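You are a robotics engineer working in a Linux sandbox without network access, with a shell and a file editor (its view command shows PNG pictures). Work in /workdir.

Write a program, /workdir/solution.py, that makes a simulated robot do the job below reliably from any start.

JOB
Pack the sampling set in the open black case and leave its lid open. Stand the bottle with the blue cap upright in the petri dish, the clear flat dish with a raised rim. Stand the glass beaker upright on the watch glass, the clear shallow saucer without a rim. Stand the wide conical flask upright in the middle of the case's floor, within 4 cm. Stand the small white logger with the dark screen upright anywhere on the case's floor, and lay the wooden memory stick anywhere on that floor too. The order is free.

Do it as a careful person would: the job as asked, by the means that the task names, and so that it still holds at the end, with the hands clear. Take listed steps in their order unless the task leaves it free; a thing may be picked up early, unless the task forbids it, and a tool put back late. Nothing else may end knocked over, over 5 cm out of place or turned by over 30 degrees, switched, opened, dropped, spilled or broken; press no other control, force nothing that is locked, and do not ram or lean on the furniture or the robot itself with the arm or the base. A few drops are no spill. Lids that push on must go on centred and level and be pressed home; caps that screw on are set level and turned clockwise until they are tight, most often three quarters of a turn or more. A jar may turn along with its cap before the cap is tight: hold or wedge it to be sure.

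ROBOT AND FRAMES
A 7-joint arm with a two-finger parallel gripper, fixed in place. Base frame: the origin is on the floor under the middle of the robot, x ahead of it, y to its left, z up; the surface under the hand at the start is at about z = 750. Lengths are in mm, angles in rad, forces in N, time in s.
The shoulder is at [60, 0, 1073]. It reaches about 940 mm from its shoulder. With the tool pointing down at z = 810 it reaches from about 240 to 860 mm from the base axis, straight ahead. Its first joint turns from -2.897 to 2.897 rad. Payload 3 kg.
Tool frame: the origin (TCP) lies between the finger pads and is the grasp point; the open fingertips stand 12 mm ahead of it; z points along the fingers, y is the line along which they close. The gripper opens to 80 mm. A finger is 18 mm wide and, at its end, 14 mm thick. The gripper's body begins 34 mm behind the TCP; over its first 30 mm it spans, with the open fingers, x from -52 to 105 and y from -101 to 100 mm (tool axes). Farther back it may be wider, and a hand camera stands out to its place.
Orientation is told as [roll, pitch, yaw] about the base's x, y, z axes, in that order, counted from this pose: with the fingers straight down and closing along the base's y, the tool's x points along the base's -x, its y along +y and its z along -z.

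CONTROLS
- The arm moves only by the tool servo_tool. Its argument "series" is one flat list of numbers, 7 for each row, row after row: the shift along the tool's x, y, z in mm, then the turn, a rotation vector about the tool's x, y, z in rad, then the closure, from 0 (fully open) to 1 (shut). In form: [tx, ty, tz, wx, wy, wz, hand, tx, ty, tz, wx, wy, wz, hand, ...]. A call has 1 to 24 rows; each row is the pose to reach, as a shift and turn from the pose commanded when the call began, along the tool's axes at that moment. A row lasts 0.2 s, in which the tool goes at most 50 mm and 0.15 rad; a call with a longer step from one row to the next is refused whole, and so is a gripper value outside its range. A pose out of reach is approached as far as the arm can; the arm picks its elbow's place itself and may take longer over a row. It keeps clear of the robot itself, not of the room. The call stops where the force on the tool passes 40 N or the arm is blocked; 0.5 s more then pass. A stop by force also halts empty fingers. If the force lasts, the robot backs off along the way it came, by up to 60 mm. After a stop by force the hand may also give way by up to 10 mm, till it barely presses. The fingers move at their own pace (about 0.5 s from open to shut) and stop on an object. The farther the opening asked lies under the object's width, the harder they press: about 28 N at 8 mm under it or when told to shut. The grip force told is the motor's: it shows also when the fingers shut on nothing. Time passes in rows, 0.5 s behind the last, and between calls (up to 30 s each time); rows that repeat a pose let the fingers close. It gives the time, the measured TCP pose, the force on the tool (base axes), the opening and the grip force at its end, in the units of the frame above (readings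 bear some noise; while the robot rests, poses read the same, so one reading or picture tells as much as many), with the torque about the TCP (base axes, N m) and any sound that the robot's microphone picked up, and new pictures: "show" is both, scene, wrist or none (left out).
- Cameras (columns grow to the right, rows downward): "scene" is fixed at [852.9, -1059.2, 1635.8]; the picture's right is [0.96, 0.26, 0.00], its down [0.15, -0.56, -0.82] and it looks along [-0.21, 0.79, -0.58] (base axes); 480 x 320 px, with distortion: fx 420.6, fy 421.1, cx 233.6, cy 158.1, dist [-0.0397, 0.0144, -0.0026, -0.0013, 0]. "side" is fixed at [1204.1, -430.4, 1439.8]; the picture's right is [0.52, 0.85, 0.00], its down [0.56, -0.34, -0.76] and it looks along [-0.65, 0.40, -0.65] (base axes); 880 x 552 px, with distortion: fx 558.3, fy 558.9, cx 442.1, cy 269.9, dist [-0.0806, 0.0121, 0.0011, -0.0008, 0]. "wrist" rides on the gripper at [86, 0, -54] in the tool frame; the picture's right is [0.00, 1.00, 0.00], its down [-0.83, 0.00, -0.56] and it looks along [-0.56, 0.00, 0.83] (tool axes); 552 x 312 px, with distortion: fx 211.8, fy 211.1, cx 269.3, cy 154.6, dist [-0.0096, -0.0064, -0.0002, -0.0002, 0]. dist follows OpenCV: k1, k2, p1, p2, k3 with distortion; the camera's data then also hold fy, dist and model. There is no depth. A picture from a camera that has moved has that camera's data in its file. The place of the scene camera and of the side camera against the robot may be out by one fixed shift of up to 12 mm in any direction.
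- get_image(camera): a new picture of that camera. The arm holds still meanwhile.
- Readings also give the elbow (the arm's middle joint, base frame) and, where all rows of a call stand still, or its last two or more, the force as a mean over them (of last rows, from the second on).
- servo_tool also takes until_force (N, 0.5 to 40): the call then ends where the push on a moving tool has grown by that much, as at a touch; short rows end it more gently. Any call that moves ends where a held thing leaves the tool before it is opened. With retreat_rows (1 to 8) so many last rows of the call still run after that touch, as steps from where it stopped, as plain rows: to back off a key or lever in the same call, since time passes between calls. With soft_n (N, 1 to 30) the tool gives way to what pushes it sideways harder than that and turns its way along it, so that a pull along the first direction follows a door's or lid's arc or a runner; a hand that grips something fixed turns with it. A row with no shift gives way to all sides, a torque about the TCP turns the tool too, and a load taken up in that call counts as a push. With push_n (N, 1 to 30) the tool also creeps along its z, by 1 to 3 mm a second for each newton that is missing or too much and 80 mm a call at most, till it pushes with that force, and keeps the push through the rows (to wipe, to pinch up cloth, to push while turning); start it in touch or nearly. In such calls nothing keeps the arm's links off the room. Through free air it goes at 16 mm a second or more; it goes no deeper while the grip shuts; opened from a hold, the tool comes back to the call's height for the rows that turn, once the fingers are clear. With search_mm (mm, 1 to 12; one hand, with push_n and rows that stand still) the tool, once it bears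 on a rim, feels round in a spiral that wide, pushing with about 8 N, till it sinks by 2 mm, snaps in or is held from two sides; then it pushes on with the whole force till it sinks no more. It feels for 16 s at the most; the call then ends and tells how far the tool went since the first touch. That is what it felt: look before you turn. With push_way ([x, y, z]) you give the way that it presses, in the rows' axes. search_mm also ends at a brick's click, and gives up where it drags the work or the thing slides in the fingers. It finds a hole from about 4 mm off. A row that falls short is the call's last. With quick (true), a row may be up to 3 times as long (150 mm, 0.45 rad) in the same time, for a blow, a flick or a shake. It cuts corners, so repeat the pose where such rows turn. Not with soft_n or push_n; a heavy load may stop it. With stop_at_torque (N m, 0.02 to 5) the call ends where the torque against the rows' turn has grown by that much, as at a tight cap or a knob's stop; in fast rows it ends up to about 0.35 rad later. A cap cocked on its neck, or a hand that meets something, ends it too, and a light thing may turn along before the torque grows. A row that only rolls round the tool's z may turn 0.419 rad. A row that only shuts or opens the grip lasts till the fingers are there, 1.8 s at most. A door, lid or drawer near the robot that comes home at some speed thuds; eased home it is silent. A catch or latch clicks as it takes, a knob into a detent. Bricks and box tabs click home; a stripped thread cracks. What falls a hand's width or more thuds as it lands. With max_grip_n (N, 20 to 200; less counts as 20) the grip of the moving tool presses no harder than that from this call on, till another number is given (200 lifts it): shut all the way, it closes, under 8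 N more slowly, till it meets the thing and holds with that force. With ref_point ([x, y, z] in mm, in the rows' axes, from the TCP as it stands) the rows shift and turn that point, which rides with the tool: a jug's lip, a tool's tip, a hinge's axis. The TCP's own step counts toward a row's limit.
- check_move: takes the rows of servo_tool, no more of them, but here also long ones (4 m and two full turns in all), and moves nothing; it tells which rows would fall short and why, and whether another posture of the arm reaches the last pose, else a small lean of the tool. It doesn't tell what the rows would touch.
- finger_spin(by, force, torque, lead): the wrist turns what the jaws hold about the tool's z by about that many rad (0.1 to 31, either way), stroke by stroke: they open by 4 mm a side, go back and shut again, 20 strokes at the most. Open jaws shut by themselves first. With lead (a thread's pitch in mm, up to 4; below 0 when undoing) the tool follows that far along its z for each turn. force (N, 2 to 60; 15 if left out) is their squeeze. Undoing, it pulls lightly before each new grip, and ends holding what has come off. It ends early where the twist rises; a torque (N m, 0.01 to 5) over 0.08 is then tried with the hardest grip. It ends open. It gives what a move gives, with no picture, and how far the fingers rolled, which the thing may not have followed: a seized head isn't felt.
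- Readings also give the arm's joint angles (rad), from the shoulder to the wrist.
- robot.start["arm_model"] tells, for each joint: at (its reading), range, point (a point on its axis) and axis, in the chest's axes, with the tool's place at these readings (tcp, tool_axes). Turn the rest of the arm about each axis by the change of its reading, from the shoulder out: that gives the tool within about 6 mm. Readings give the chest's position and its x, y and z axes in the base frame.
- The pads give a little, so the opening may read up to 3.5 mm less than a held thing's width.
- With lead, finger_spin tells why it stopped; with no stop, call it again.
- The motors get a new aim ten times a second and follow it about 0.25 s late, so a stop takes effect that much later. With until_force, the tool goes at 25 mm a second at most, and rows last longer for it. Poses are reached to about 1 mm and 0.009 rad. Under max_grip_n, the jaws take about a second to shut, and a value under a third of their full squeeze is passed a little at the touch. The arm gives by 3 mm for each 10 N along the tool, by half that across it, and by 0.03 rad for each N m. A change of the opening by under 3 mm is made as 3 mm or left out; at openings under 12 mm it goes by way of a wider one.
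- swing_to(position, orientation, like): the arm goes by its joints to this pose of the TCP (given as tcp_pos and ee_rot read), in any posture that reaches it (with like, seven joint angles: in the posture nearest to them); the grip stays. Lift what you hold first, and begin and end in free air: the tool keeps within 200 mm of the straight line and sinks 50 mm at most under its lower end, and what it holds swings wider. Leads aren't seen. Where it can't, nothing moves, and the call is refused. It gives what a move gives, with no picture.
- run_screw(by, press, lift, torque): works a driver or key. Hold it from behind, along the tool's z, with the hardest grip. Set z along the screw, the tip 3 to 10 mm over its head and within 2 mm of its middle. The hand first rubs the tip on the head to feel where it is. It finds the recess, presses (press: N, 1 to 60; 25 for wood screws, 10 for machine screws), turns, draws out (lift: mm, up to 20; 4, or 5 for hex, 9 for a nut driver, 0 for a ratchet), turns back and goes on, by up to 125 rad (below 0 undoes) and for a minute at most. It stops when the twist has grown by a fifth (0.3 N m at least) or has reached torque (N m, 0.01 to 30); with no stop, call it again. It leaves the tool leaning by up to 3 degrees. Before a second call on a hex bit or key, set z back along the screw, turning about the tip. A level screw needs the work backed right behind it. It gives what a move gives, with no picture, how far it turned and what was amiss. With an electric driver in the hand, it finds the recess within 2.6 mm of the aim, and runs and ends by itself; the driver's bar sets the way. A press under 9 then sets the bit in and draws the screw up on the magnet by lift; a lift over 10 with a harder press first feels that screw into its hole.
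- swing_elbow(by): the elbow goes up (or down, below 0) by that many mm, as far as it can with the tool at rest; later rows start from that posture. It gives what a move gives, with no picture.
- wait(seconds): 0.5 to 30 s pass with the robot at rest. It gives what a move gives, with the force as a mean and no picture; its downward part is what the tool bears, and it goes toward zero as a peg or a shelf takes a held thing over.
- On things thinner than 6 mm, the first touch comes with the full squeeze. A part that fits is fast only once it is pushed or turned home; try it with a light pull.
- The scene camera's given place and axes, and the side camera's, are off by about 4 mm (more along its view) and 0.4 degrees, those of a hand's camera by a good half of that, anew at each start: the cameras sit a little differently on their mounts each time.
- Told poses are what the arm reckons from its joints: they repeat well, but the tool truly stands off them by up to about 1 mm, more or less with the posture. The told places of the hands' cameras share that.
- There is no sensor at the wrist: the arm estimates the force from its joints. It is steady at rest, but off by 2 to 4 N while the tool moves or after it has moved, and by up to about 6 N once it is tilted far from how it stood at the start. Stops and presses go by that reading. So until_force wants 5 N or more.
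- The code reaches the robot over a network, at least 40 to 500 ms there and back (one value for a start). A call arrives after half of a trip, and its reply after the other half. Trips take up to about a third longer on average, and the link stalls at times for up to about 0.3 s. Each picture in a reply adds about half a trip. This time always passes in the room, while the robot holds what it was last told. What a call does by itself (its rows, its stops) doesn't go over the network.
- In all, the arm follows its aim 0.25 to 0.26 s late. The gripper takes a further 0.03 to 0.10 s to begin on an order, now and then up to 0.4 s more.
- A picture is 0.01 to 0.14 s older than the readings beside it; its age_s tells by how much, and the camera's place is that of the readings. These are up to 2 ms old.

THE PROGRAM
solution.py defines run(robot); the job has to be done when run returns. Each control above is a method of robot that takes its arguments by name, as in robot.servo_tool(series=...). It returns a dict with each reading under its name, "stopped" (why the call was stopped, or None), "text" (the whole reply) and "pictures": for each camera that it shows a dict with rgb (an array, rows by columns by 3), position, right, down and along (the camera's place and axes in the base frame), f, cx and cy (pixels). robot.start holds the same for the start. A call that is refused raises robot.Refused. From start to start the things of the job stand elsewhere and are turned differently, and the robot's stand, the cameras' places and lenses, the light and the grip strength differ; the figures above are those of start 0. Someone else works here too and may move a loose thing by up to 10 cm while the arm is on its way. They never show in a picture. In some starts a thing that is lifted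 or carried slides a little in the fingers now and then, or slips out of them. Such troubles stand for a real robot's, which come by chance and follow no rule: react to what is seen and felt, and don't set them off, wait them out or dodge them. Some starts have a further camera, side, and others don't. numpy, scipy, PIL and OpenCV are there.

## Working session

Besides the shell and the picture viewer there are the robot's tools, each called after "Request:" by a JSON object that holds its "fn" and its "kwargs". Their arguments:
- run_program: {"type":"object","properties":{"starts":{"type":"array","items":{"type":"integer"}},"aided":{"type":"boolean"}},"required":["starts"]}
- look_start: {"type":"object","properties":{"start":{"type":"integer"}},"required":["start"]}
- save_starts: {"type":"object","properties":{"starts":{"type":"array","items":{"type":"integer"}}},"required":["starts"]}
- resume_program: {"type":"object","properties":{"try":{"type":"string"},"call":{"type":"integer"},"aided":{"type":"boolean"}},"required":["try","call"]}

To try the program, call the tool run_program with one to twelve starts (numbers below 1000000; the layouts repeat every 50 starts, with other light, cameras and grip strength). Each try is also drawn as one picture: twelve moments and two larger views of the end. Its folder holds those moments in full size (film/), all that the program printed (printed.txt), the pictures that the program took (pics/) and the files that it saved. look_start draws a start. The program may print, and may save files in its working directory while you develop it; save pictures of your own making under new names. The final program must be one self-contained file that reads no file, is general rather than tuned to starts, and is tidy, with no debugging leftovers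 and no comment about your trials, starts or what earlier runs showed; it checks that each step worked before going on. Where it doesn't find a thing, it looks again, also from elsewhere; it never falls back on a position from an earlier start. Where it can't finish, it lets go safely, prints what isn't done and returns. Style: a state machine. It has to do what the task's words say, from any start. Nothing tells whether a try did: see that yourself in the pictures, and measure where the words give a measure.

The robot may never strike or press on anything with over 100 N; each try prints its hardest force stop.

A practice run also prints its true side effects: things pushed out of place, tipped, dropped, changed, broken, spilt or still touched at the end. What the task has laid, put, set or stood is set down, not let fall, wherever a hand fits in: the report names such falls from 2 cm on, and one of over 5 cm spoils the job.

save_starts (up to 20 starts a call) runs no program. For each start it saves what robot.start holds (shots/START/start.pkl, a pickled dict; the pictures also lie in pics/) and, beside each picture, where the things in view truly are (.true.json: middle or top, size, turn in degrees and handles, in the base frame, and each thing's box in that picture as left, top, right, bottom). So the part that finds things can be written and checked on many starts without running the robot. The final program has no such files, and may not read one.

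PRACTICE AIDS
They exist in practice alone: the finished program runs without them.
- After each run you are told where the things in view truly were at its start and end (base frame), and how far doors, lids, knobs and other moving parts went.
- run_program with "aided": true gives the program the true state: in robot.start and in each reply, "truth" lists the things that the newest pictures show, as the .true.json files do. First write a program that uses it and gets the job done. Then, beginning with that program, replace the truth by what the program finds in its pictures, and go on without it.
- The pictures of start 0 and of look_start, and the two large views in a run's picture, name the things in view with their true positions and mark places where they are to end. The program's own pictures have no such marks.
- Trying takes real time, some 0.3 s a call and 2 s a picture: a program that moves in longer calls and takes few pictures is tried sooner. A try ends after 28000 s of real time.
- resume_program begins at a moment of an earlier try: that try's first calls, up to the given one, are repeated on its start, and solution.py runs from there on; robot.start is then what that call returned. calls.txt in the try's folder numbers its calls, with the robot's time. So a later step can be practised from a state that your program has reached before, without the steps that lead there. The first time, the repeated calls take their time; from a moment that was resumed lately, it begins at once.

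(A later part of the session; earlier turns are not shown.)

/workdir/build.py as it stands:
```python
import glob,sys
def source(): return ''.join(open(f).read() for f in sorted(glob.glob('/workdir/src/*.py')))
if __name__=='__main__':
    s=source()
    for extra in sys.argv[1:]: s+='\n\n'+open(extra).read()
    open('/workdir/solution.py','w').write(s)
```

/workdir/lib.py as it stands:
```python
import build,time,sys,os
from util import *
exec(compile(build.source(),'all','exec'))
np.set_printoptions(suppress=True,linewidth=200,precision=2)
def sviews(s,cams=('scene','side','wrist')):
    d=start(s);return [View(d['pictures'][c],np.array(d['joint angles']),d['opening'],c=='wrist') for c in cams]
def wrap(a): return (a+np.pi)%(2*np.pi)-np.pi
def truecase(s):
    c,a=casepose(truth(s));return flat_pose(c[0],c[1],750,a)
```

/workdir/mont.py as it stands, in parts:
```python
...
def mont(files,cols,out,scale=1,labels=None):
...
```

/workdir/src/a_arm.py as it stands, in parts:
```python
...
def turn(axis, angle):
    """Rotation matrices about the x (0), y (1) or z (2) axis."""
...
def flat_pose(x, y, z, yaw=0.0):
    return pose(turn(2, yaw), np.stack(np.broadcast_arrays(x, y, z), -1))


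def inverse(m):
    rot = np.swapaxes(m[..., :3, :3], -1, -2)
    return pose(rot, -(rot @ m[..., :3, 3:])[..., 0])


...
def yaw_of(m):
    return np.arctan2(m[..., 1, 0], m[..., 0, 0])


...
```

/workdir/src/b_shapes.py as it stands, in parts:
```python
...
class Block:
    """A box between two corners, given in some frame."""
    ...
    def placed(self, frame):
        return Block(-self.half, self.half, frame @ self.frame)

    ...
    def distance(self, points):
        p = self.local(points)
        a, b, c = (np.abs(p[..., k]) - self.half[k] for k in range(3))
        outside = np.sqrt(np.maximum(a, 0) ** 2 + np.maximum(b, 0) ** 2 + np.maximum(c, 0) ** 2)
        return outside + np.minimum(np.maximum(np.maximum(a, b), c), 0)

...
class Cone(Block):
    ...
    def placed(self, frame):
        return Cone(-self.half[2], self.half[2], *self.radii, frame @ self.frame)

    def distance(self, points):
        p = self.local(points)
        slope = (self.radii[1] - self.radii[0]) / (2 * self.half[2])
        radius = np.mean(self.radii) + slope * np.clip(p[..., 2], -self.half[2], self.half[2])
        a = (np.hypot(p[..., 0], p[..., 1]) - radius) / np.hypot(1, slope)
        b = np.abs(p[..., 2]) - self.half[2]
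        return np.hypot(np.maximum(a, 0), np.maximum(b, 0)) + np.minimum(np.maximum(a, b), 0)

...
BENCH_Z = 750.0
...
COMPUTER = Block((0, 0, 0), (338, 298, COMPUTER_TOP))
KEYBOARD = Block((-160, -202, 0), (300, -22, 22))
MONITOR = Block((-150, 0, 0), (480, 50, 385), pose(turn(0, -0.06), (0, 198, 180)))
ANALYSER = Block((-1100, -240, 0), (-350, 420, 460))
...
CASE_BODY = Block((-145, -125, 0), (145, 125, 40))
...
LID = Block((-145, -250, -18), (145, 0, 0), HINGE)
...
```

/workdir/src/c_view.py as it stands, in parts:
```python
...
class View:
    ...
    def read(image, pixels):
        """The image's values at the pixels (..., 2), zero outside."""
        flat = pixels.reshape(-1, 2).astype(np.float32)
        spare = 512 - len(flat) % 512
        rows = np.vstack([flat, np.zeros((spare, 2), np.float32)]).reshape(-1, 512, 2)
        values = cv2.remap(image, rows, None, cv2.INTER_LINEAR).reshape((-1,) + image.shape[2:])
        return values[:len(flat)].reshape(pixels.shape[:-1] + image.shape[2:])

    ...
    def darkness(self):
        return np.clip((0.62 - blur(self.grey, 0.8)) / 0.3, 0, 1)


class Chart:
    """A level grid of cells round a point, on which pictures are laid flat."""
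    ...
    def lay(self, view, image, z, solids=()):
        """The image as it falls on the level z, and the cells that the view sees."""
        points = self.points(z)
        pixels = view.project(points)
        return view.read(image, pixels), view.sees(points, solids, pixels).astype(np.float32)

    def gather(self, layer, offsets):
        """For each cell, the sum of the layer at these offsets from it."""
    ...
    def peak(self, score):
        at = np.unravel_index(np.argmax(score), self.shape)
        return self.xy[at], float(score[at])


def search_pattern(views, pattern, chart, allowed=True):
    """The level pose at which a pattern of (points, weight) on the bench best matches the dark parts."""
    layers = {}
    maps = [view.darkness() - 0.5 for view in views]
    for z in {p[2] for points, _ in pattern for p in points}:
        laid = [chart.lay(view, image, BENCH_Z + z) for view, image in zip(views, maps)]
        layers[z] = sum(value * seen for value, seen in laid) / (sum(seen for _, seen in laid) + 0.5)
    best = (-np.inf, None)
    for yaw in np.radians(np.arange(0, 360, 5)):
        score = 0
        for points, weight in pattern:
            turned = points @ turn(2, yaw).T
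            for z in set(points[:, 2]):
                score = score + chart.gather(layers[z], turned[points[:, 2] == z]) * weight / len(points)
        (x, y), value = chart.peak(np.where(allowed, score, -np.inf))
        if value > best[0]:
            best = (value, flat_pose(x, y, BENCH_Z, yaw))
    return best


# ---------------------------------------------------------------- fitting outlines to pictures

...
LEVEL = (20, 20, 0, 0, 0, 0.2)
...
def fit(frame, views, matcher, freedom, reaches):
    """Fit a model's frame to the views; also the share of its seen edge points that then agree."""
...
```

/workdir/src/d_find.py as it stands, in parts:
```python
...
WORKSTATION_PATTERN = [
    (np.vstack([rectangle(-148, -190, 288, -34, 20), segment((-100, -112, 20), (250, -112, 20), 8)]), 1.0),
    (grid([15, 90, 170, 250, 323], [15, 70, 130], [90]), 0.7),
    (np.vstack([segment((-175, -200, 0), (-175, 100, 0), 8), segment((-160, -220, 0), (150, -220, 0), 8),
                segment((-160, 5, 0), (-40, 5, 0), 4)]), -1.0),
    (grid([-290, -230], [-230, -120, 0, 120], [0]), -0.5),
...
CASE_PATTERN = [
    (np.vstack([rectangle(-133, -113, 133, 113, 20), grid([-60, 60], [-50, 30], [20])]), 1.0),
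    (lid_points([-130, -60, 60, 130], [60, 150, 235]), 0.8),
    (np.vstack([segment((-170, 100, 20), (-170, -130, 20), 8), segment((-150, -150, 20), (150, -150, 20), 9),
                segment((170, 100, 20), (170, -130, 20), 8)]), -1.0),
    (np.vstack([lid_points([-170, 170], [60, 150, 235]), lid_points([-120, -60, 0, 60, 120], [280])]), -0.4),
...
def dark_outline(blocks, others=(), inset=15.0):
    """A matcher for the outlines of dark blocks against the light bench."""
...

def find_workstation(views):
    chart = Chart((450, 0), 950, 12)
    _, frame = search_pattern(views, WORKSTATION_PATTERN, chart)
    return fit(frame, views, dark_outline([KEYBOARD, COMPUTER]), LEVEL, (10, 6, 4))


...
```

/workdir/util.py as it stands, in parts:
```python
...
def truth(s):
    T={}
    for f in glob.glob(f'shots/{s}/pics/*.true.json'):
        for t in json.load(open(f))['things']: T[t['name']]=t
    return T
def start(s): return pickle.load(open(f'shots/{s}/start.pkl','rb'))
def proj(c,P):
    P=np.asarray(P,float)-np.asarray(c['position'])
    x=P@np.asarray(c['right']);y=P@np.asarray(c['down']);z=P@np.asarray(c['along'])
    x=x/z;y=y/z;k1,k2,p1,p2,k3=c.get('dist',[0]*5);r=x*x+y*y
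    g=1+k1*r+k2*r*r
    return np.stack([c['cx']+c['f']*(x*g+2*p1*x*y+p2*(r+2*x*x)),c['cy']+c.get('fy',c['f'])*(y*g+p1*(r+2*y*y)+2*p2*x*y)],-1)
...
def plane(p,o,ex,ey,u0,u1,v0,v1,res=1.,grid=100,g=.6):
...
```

```bash
cd /workdir; python3 - <<'E'
import re
p='src/c_view.py';s=open(p).read()
a=s.index('def search_pattern');b=s.index('# ---------------------------------------------------------------- fitting outlines')
s=s[:a]+'''def search_pattern(views, pattern, chart, allowed, count=12):
    """The level poses at which a pattern of (points, weight) best matches the pictures' dark parts."""
    layers = {}
    maps = [view.darkness() - 0.5 for view in views]
    for z in {p[2] for points, _ in pattern for p in points}:
        laid = [chart.lay(view, image, BENCH_Z + z) for view, image in zip(views, maps)]
        layers[z] = sum(value * seen for value, seen in laid) / (sum(seen for _, seen in laid) + 0.5)
    found = []
    for yaw in np.radians(np.arange(0, 360, 5)):
        score = 0
        for points, weight in pattern:
            turned = points @ turn(2, yaw).T
            for z in set(points[:, 2]):
                score = score + chart.gather(layers[z], turned[points[:, 2] == z]) * weight / len(points)
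        (x, y), value = chart.peak(np.where(allowed(yaw), score, -np.inf))
        found.append((value, flat_pose(x, y, BENCH_Z, yaw)))
    return distinct(found, 20, 0.15, count)


def distinct(scored, apart, turned, count):
    """The best of the (score, frame) pairs, leaving out those close to a better one."""
    kept = []
    for score, frame in sorted(scored, key=lambda pair: -pair[0]):
        if len(kept) < count and not any(np.linalg.norm(frame[:3, 3] - other[:3, 3]) < apart
                                         and np.abs(frame[:3, :3] - other[:3, :3]).max() < turned
                                         for _, other in kept):
            kept.append((score, frame))
    return kept


'''+s[b:]
open(p,'w').write(s)
p='src/d_find.py';s=open(p).read()
a=s.index('def find_workstation')
s=s[:a]+'''def best_dark_fit(views, guesses, matcher):
    """Of the scored guesses, the one that fits best: its frame and its share of agreeing edges."""
    fits = [(score, *fit(frame, views, matcher, LEVEL, (10, 6, 4))) for score, frame in guesses]
    return max(fits, key=lambda f: 0.5 * f[0] + f[2])[1:]


def find_workstation(views):
    chart = Chart((450, 0), 950, 12)

    def faces_robot(yaw):
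        robot = -chart.xy @ turn(2, yaw)[:2, :2]
        return (robot[..., 1] < -350) & (np.linalg.norm(robot, axis=-1) < 1000)

    guesses = search_pattern(views, WORKSTATION_PATTERN, chart, faces_robot)
    return best_dark_fit(views, guesses, dark_outline([KEYBOARD, COMPUTER]))


def find_case(views, workstation):
    chart = Chart((450, 0), 900, 10)
    cells = chart.points(BENCH_Z + 10)
    room = np.min([s.distance(cells) for s in placed([KEYBOARD, COMPUTER, ANALYSER], workstation)], 0)
    allowed = (room > 110) & (np.abs(np.hypot(cells[..., 0], cells[..., 1]) - 650) < 300)
    guesses = search_pattern(views, CASE_PATTERN, chart, lambda yaw: allowed)
    return best_dark_fit(views, guesses, dark_outline([CASE_BODY, LID]))
'''
open(p,'w').write(s)
p='src/b_shapes.py';s=open(p).read()
s=s.replace("KEYBOARD = Block((-160, -202, 0), (300, -22, 22))","KEYBOARD = Block((-230, -90, 0), (230, 90, 22), flat_pose(70, -108, 0, 0.035))")
open(p,'w').write(s)
E
cat > t3.py <<'E'
from lib import *
cams=sys.argv[1].split(',')
out={};E=[]
for s in range(60):
    V=sviews(s,cams);t=time.time()
    W,a=find_workstation(V);C,b=find_case(V,W);T=truecase(s)
    yaw=np.round(np.degrees(yaw_of(W))/45)*45
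    o=inverse(flat_pose(*W[:3,3],np.radians(yaw)))[:2,3]+[360,582]
    o50=np.round(o/50)*50
    out[s]=flat_pose(0,0,0,np.radians(yaw))@flat_pose(*([360,582]-o50),750)
    e=[np.degrees(yaw_of(W))-yaw,*(o-o50),a,*(C[:2,3]-T[:2,3]),np.degrees(wrap(yaw_of(C)-yaw_of(T))),b]
    E.append(e)
    if max(abs(e[1]),abs(e[2]),abs(e[4]),abs(e[5]))>18 or abs(e[0])>3 or abs(e[6])>3 or min(a,b)<.27: print(s,yaw,o50,np.array(e),round(time.time()-t,1))
print(np.median(E,0),np.std(E,0))
pickle.dump(out,open('ws_'+sys.argv[1]+'.pkl','wb'))
E
export OMP_NUM_THREADS=1; python3 t3.py scene,side,wrist > v/o1.txt & python3 t3.py scene,wrist > v/o2.txt; wait; cat v/o1.txt v/o2.txt | tr -s ' '
```

```text
3 -45.0 [ 50. -50.] [ 0.98 -7.77 5.66 0.26 3.92 -7.63 0.06 0.48] 0.6
8 0.0 [0. 0.] [ 1.29 0.38 4.03 0.24 -1.79 2.43 -0.54 0.43] 0.6
18 0.0 [-0. 0.] [ 1.49 -9.16 7.7 0.26 2. -0.91 1. 0.42] 0.6
22 0.0 [-50. 50.] [ 1.77 -7.97 6.45 0.23 3.01 1.41 1.09 0.43] 0.7
24 -90.0 [ 50. -100.] [ 0.73 -5.31 -0.18 0.26 10.48 -2.36 -0.6 0.48] 0.6
28 -45.0 [ 0. -100.] [ 1.73 20.27 19.79 0.36 -18.17 6.34 1.13 0.44] 0.6
29 -45.0 [ 50. -50.] [ 1.33 -13.24 3.09 0.26 8.81 -8.39 0.34 0.34] 0.6
35 -0.0 [ -0. -100.] [-0.24 -4.28 17.13 0.27 1.6 -3.22 -2.39 0.33] 0.6
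39 -45.0 [ -0. -50.] [ 2.06 -9.62 8.42 0.26 11.35 3.53 -0.59 0.3 ] 0.6
43 -45.0 [ 50. -100.] [ 1.4 -13.12 15.93 0.22 3.22 -9.33 1.97 0.29] 0.7
44 -45.0 [ -0. -50.] [ 1.2 -11.26 15.81 0.27 -11.86 -0.93 0.35 0.38] 0.6
47 -90.0 [1150. 250.] [ 2.53 -10.96 -22.88 0.16 0.71 0.31 1.26 0.51] 0.6
49 -45.0 [ 50. -100.] [ 2.23 -8.89 10.26 0.34 4.12 -2.16 1.68 0.27] 0.6
50 -45.0 [ -0. -100.] [ 1.92 -9.09 7.51 0.21 0.24 -1.51 0.63 0.34] 0.6
53 -45.0 [ 50. -50.] [ 2.25 -6.26 2.44 0.24 -1.06 -4.05 0.11 0.43] 0.6
56 0.0 [-50. 50.] [ 1.39 2.1 2.05 0.27 -11.81 3.61 0.72 0.33] 0.6
57 -45.0 [ 50. -50.] [ 1.6 -12.3 -1.37 0.26 10.09 -3.11 0.1 0.43] 0.7
[ 1.44 -3.8 8.21 0.33 1.08 0.44 0.09 0.43] [0.61 6.59 6.11 0.05 6.32 4.03 0.78 0.08]
0 -45.0 [ 0. -100.] [-0.55 6.93 5.55 0.23 3.56 2.37 0.48 0.37] 0.5
7 -45.0 [ 50. -50.] [ 1.86 -7.3 5.19 0.27 5.72 -1.15 1.37 0.47] 0.5
18 -0.0 [-0. 0.] [-0.06 -1.24 20.68 0.33 0.85 -2.25 0.64 0.57] 0.5
23 0.0 [ 50. -50.] [ 0.87 -3.28 6.1 0.25 2.16 0.85 -0.65 0.59] 0.5
28 -45.0 [ -0. -100.] [-0.16 -1.57 19.5 0.35 -1.21 -1.32 0.32 0.28] 0.5
33 -45.0 [-50. -50.] [ 1.86 -5.08 12.81 0.27 18.52 10.64 -0.96 0.51] 0.5
35 0.0 [ 0. -100.] [ 1.48 2.99 20.42 0.37 -0.03 -2.31 -2.27 0.44] 0.4
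39 -45.0 [ -0. -50.] [ 0.98 -12.71 9.48 0.24 5.43 -12.96 1.04 0.49] 0.5
41 0.0 [ 0. -100.] [ 2.55 10.23 18.15 0.39 -6.84 -4.59 0.79 0.44] 0.5
45 0.0 [ 0. -100.] [ 1.31 8.45 6.55 0.36 -3.6 7.35 -3.48 0.28] 0.5
47 -45.0 [ 550. -100.] [22.24 7.81 19.29 0.15 2.47 0.35 1.54 0.49] 0.5
53 -45.0 [ 50. -50.] [ 1.72 -5.5 7.27 0.26 -1.48 -3.82 0.15 0.51] 0.5
57 -45.0 [ 50. -50.] [ 3.53 -3.04 1.52 0.25 6.15 -4.7 -0.44 0.59] 0.5
[ 1.15 -2.85 8.72 0.35 0.17 0.32 0.19 0.48] [2.86 6.19 4.83 0.07 6.47 5.29 1.19 0.08]
```

```bash
cd /workdir; cat > t4.py <<'E'
from lib import *
ims=[]
for n in ['water bottle','lab beaker','conical flask','room logger']:
    c=[]
    for s in range(60):
        p=start(s)['pictures']['side'];P=np.array(truth(s)[n]['centre']);d=P-p['position'];u=proj(p,P)
        if 40<u[0]<840 and 60<u[1]<500: c.append((np.linalg.norm(d)/p['f']/np.hypot(*d[:2])*np.linalg.norm(d),s))
    for _,s in sorted(c)[:6]:
        p=start(s)['pictures']['side'];t=truth(s)[n];P=np.array(t['centre']);d=P-p['position'];ex=np.cross(d,UP);ex/=np.linalg.norm(ex)
        ims.append(plane(p,[P[0],P[1],t['foot_top_z'][0]],ex,UP,-60,60,-20,160,.5,20,.9))
mont(ims,8,'v/a.png')
E
python3 t4.py
```

```text
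(no output)
```

View /workdir/v/a.png

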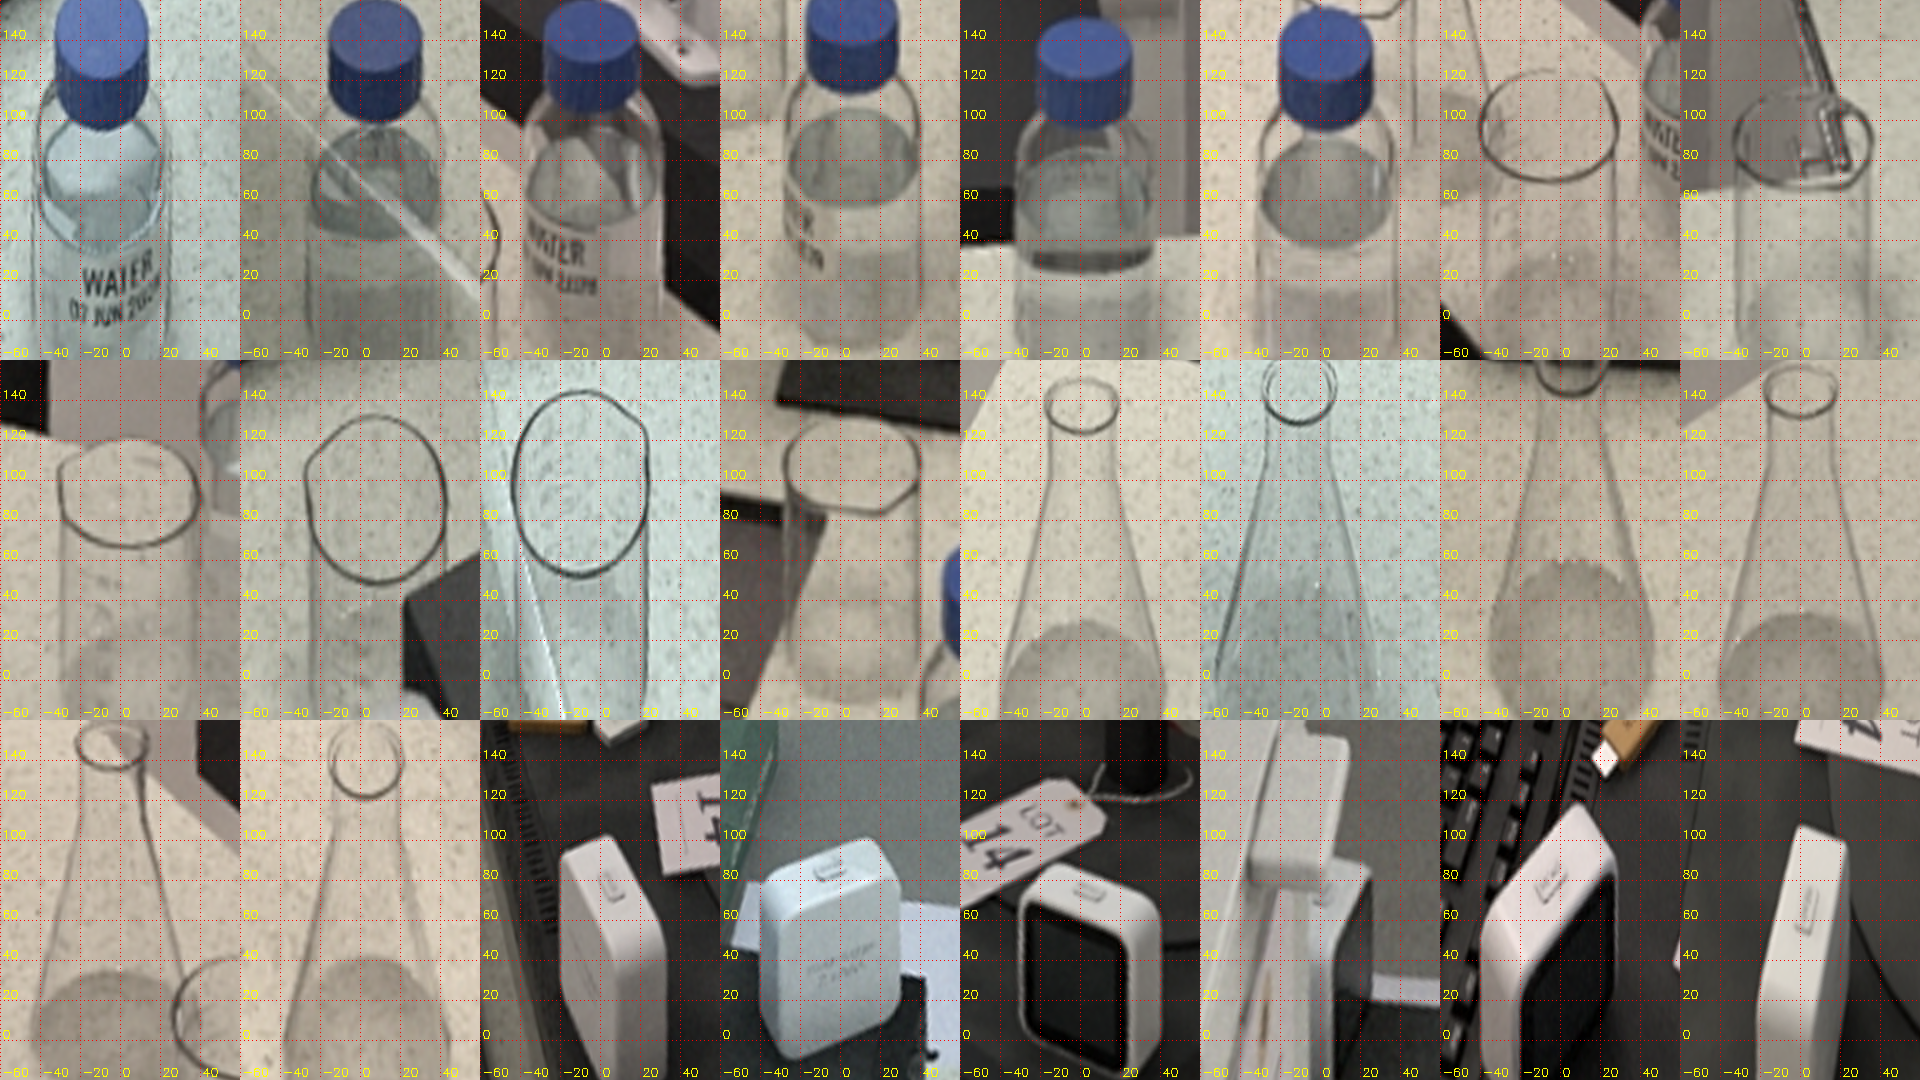

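```bash
cd /workdir && ls && cat src/a_arm.py src/b_shapes.py
```

```text
build.py
lib.py
mont.py
pics
runs
shots
solution.py
src
start0
t1.py
t2.py
t3.py
t4.py
tab.py
util.py
v
ws_scene,side,wrist.pkl
ws_scene,wrist.pkl
import cv2
import numpy as np
from scipy.spatial.transform import Rotation


# ---------------------------------------------------------------- geometry

UP = np.array([0.0, 0.0, 1.0])
TOOL_DOWN = np.diag([-1.0, 1.0, -1.0])


def turn(axis, angle):
    """Rotation matrices about the x (0), y (1) or z (2) axis."""
    angle = np.asarray(angle, float)
    i, j = (axis + 1) % 3, (axis + 2) % 3
    m = np.zeros(angle.shape + (3, 3))
    m[..., axis, axis] = 1
    m[..., i, i] = m[..., j, j] = np.cos(angle)
    m[..., j, i] = np.sin(angle)
    m[..., i, j] = -m[..., j, i]
    return m


def pose(rot=np.eye(3), at=(0, 0, 0)):
    """Homogeneous transforms from rotations and positions, broadcast against each other."""
    rot, at = np.asarray(rot, float), np.asarray(at, float)
    m = np.zeros(np.broadcast_shapes(rot.shape[:-2], at.shape[:-1]) + (4, 4))
    m[..., :3, :3], m[..., :3, 3], m[..., 3, 3] = rot, at, 1
    return m


def flat_pose(x, y, z, yaw=0.0):
    return pose(turn(2, yaw), np.stack(np.broadcast_arrays(x, y, z), -1))


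def inverse(m):
    rot = np.swapaxes(m[..., :3, :3], -1, -2)
    return pose(rot, -(rot @ m[..., :3, 3:])[..., 0])


def apply(m, points):
    """Points (n, 3) carried by transforms (..., 4, 4)."""
    return np.asarray(points, float) @ np.swapaxes(m[..., :3, :3], -1, -2) + m[..., None, :3, 3]


def moved(m, shift):
    """The poses shifted along the base axes."""
    return pose(m[..., :3, :3], m[..., :3, 3] + shift)


def yaw_of(m):
    return np.arctan2(m[..., 1, 0], m[..., 0, 0])


def rotvec(rot):
    return Rotation.from_matrix(rot.reshape(-1, 3, 3)).as_rotvec().reshape(rot.shape[:-1])


def from_rotvec(w):
    w = np.asarray(w, float)
    return Rotation.from_rotvec(w.reshape(-1, 3)).as_matrix().reshape(w.shape + (3,))


def between(a, b, share):
    """The pose at that share of the straight way from a to b."""
    w = rotvec(np.swapaxes(a[..., :3, :3], -1, -2) @ b[..., :3, :3])
    return pose(a[..., :3, :3] @ from_rotvec(w * share),
                a[..., :3, 3] + share * (b[..., :3, 3] - a[..., :3, 3]))


def tool_axes(yaw, tilt=0.0):
    """Fingers down, turned by yaw; a positive tilt swings their tips towards the camera's side."""
    return turn(2, yaw) @ turn(1, tilt) @ TOOL_DOWN


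def grid(*axes):
    """Every combination of the values, one a row."""
    return np.stack(np.meshgrid(*axes, indexing="ij"), -1).reshape(-1, len(axes)).astype(float)


# ---------------------------------------------------------------- the arm

SHOULDER = np.array([60.0, 0.0, 1073.0])
QUARTER = np.pi / 2
LINKS = [pose(at=SHOULDER), pose(turn(0, -QUARTER)), pose(turn(0, QUARTER), (0, -316, 0)),
         pose(turn(0, QUARTER), (82.5, 0, 0)), pose(turn(0, -QUARTER), (-82.5, 384, 0)),
         pose(turn(0, QUARTER)), pose(turn(0, QUARTER), (88, 0, 0))]
FLANGE_TO_TCP = pose(turn(2, 0.75 * np.pi), (0, 0, 207))
JOINT_SIGN = np.array([1, 1, 1, -1, 1, -1, 1])
JOINT_ZERO = np.array([0, 0, 0, 0, 0, np.pi, np.pi / 4])
JOINT_LOW = np.array([-2.75, -1.65, -2.75, 0.56, -2.75, -0.48, -3.55])
JOINT_HIGH = np.array([2.75, 1.65, 2.75, 2.93, 2.75, 3.0, 1.98])


def link_frames(q):
    """Frames of the seven links and of the tool, (..., 8, 4, 4), for joint readings (..., 7)."""
    spins = pose(turn(2, np.asarray(q) * JOINT_SIGN + JOINT_ZERO))
    frames, m = [], np.eye(4)
    for k, link in enumerate(LINKS):
        m = m @ link @ spins[..., k, :, :]
        frames.append(m)
    return np.stack(frames + [m @ FLANGE_TO_TCP], -3)


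def tool_pose(q):
    return link_frames(q)[..., 7, :, :]


def solve_joints(goal, q, rounds=25):
    """Least-motion joint angles that bring the tool from q to the goals, and which ones get there."""
    q = np.array(np.broadcast_to(q, goal.shape[:-2] + (7,)))
    for k in range(rounds + 1):
        frames = link_frames(q)
        tool = frames[:, 7]
        error = np.concatenate([(goal[:, :3, 3] - tool[:, :3, 3]) / 400,
                                rotvec(goal[:, :3, :3] @ np.swapaxes(tool[:, :3, :3], 1, 2))], 1)
        size = np.linalg.norm(error, axis=1)
        if k == rounds or size.max() < 2e-4:
            break
        axes = frames[:, :7, :3, 2] * JOINT_SIGN[:, None]
        lever = (tool[:, None, :3, 3] - frames[:, :7, :3, 3]) / 400
        jac = np.concatenate([np.cross(axes, lever), axes], 2)
        damping = (1e-4 + 0.02 * size)[:, None, None] * np.eye(6)
        step = (jac @ np.linalg.solve(np.swapaxes(jac, 1, 2) @ jac + damping, error[..., None]))[..., 0]
        step /= np.maximum(1, np.abs(step).max(1, keepdims=True) / 0.5)
        q = np.clip(q + step, JOINT_LOW, JOINT_HIGH)
    return q, size < 2e-3


def natural_joints(goal, swivel=0.0):
    """Elbow-up postures for the goals, with the elbow swung sideways by about that angle."""
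    reach = goal[:, :3, 3] - 207 * goal[:, :3, 2] - SHOULDER
    bearing = np.arctan2(reach[:, 1], reach[:, 0])
    out = np.maximum(np.hypot(reach[:, 0], reach[:, 1]) - 80, 50)
    span = np.clip(np.hypot(out, reach[:, 2]), 250, 712)
    q = np.zeros((len(goal), 7))
    q[:, 3] = 0.467 + np.arccos((span ** 2 - 326.6 ** 2 - 392.8 ** 2) / (2 * 326.6 * 392.8))
    q[:, 1] = np.arctan2(out, reach[:, 2]) - 0.255 - np.arccos(
        (span ** 2 + 326.6 ** 2 - 392.8 ** 2) / (2 * span * 326.6))
    q[:, 0], q[:, 2] = bearing - swivel, swivel
    local = np.einsum("nij,ni->nj", link_frames(q)[:, 3, :3, :3], goal[:, :3, 2])
    q[:, 4] = np.arctan2(-local[:, 2], local[:, 0])
    q[:, 5] = np.arccos(np.clip(local[:, 1], -1, 1))
    rest = np.swapaxes(tool_pose(q)[:, :3, :3], 1, 2) @ goal[:, :3, :3]
    middle = (JOINT_LOW[6] + JOINT_HIGH[6]) / 2
    q[:, 6] = (yaw_of(rest) - middle + np.pi) % (2 * np.pi) - np.pi + middle
    return solve_joints(goal, np.clip(q, JOINT_LOW, JOINT_HIGH))


def balls(points, radius):
    points = np.asarray(points, float).reshape(-1, 3)
    return np.column_stack([points, np.broadcast_to(radius, len(points))])


ARM_BALLS = {
    2: balls([(0, 0, -110), (40, 30, -50), (82, 55, 0)], 66),
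    3: balls([(0, 0, 55), (-40, 45, 30), (-82, 95, 0)], 66),
    4: np.vstack([balls([(0, 0, -220), (0, 25, -175), (0, 30, 0), (0, 78, 0)], 57),
                  balls([(0, 70, -135), (0, 85, -95), (0, 92, -55)], 42)]),
    5: balls([(0, 0, 8), (45, 10, 5), (88, 33, 0), (88, -10, 0)], 52),
    6: np.vstack([balls([(0, 0, 70)], 48), balls([(25, 45, 82), (45, 25, 82), (45, 62, 86), (62, 45, 86)], 26)]),
}
PALM_BALLS = np.vstack([
    balls(grid([-3, 3], np.linspace(-84, 84, 11), [-51]), 18),
    balls(grid([-5, 5], np.linspace(-80, 80, 7), [-76]), 25),
    balls(grid([0], np.linspace(-72, 72, 7), [-98]), 32),
    balls(grid([-42], [-8, 8], [-52, -72]), 14),
    balls([(90, 0, -60)], 22), balls([(72, 0, -74), (55, 0, -86)], 13)])


def hand_balls(opening):
    """The hand as balls in the tool frame."""
    finger = np.vstack([balls(grid([-4, 4], [5, 9], [6.5, -2]), 5.8),
                        balls([(0, 10, -12), (0, 14, -21), (0, 16, -30)], (10, 11, 12))])
    finger[:, 1] += opening / 2
    return np.vstack([finger, finger * (1, -1, 1, 1), PALM_BALLS])


FINGER_BALLS = 22


def arm_balls(frames):
    """Centres (..., n, 3) and radii of the balls that cover the links from the elbow on."""
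    return (np.concatenate([apply(frames[..., k, :, :], b[:, :3]) for k, b in ARM_BALLS.items()], -2),
            np.concatenate([b[:, 3] for b in ARM_BALLS.values()]))


# ---------------------------------------------------------------- solids

class Block:
    """A box between two corners, given in some frame."""

    def __init__(self, low, high, frame=np.eye(4)):
        low, high = np.array(low, float), np.array(high, float)
        self.half = (high - low) / 2
        self.frame = frame @ pose(at=(low + high) / 2)

    def placed(self, frame):
        return Block(-self.half, self.half, frame @ self.frame)

    def local(self, points):
        return (points - self.frame[:3, 3]) @ self.frame[:3, :3]

    def distance(self, points):
        p = self.local(points)
        a, b, c = (np.abs(p[..., k]) - self.half[k] for k in range(3))
        outside = np.sqrt(np.maximum(a, 0) ** 2 + np.maximum(b, 0) ** 2 + np.maximum(c, 0) ** 2)
        return outside + np.minimum(np.maximum(np.maximum(a, b), c), 0)

    def hides(self, eye, points):
        """Whether the block lies between the eye and each point."""
        a = self.local(eye)
        way = self.local(points) - a
        way = np.where(np.abs(way) < 1e-6, 1e-6, way)
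        near, far = (-self.half - a) / way, (self.half - a) / way
        enter, leave = np.minimum(near, far).max(-1), np.maximum(near, far).min(-1)
        return (enter < leave) & (leave > 0) & (enter < 1)


class Cone(Block):
    """A round solid about a frame's z, from one height and radius to another."""

    def __init__(self, z0, z1, r0, r1, frame=np.eye(4)):
        wide = max(r0, r1)
        super().__init__((-wide, -wide, z0), (wide, wide, z1), frame)
        self.radii = r0, r1

    def placed(self, frame):
        return Cone(-self.half[2], self.half[2], *self.radii, frame @ self.frame)

    def distance(self, points):
        p = self.local(points)
        slope = (self.radii[1] - self.radii[0]) / (2 * self.half[2])
        radius = np.mean(self.radii) + slope * np.clip(p[..., 2], -self.half[2], self.half[2])
        a = (np.hypot(p[..., 0], p[..., 1]) - radius) / np.hypot(1, slope)
        b = np.abs(p[..., 2]) - self.half[2]
        return np.hypot(np.maximum(a, 0), np.maximum(b, 0)) + np.minimum(np.maximum(a, b), 0)

    def hides(self, eye, points):
        share = np.linspace(0, 1, 60)[:, None, None]
        return self.distance(eye + share * (points - eye)).min(0) < 0


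def placed(solids, frame):
    return [s.placed(frame) for s in solids]


def clearance(centres, radii, solids, cap=40.0):
    """The least gap, up to cap, between each set of balls (..., n, 3) and the solids."""
    gap = np.full(centres.shape[:-2], cap)
    if not centres.size:
        return gap
    middle = centres.mean(-2)
    spread = (np.linalg.norm(centres - middle[..., None, :], axis=-1) + radii).max(-1)
    for solid in solids:
        near = solid.distance(middle) - spread < gap
        if near.any():
            gap[near] = np.minimum(gap[near], (solid.distance(centres[near]) - radii).min(-1))
    return gap


def ring(radius, z, count=48):
    angle = np.arange(count) * 2 * np.pi / count
    return np.column_stack([radius * np.cos(angle), radius * np.sin(angle), np.full(count, float(z))])


def segment(a, b, count):
    return np.linspace(np.array(a, float), np.array(b, float), count)


# ---------------------------------------------------------------- sizes of the furniture and the case

BENCH_Z = 750.0
BENCH = Block((-2000, -2000, -100), (2000, 2000, 0), pose(at=(0, 0, BENCH_Z)))

# The workstation's frame lies on the bench at the computer's front left corner, y towards the wall.
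COMPUTER_TOP = 96.0
COMPUTER = Block((0, 0, 0), (338, 298, COMPUTER_TOP))
KEYBOARD = Block((-230, -90, 0), (230, 90, 22), flat_pose(70, -108, 0, 0.035))
MONITOR = Block((-150, 0, 0), (480, 50, 385), pose(turn(0, -0.06), (0, 198, 180)))
ANALYSER = Block((-1100, -240, 0), (-350, 420, 460))
WORKSTATION = [
    COMPUTER, MONITOR, ANALYSER,
    Block((-160, -202, 0), (385, -22, 38)),
    Block((140, 215, 0), (205, 280, 300)),
    Block((-1100, -240, 460), (-300, 420, 900)),
    Block((-400, -20, 440), (-100, 420, 900)),
    Block((-400, 250, 0), (1200, 500, 1000)),
    Block((455, -560, 0), (1200, -140, 45)),
    Block((640, -560, 0), (1200, -140, 130)),
]

# The case's frame lies on the bench under its middle, y towards the hinge.
FLOOR_Z = 4.0
CASE_BODY = Block((-145, -125, 0), (145, 125, 40))
CASE_WALLS = [Block((-145, -125, 0), (145, -119, 40)), Block((-145, 119, 0), (145, 125, 40)),
              Block((-145, -125, 0), (-139, 125, 40)), Block((139, -125, 0), (145, 125, 40))]
CASE_FLOOR = Block((-145, -125, -20), (145, 125, FLOOR_Z))
HINGE = pose(turn(0, np.radians(-100)), (0, 125, 58))
LID = Block((-145, -250, -18), (145, 0, 0), HINGE)
LID_CATCH = Block((-40, -262, -18), (40, -250, 0), HINGE)
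```

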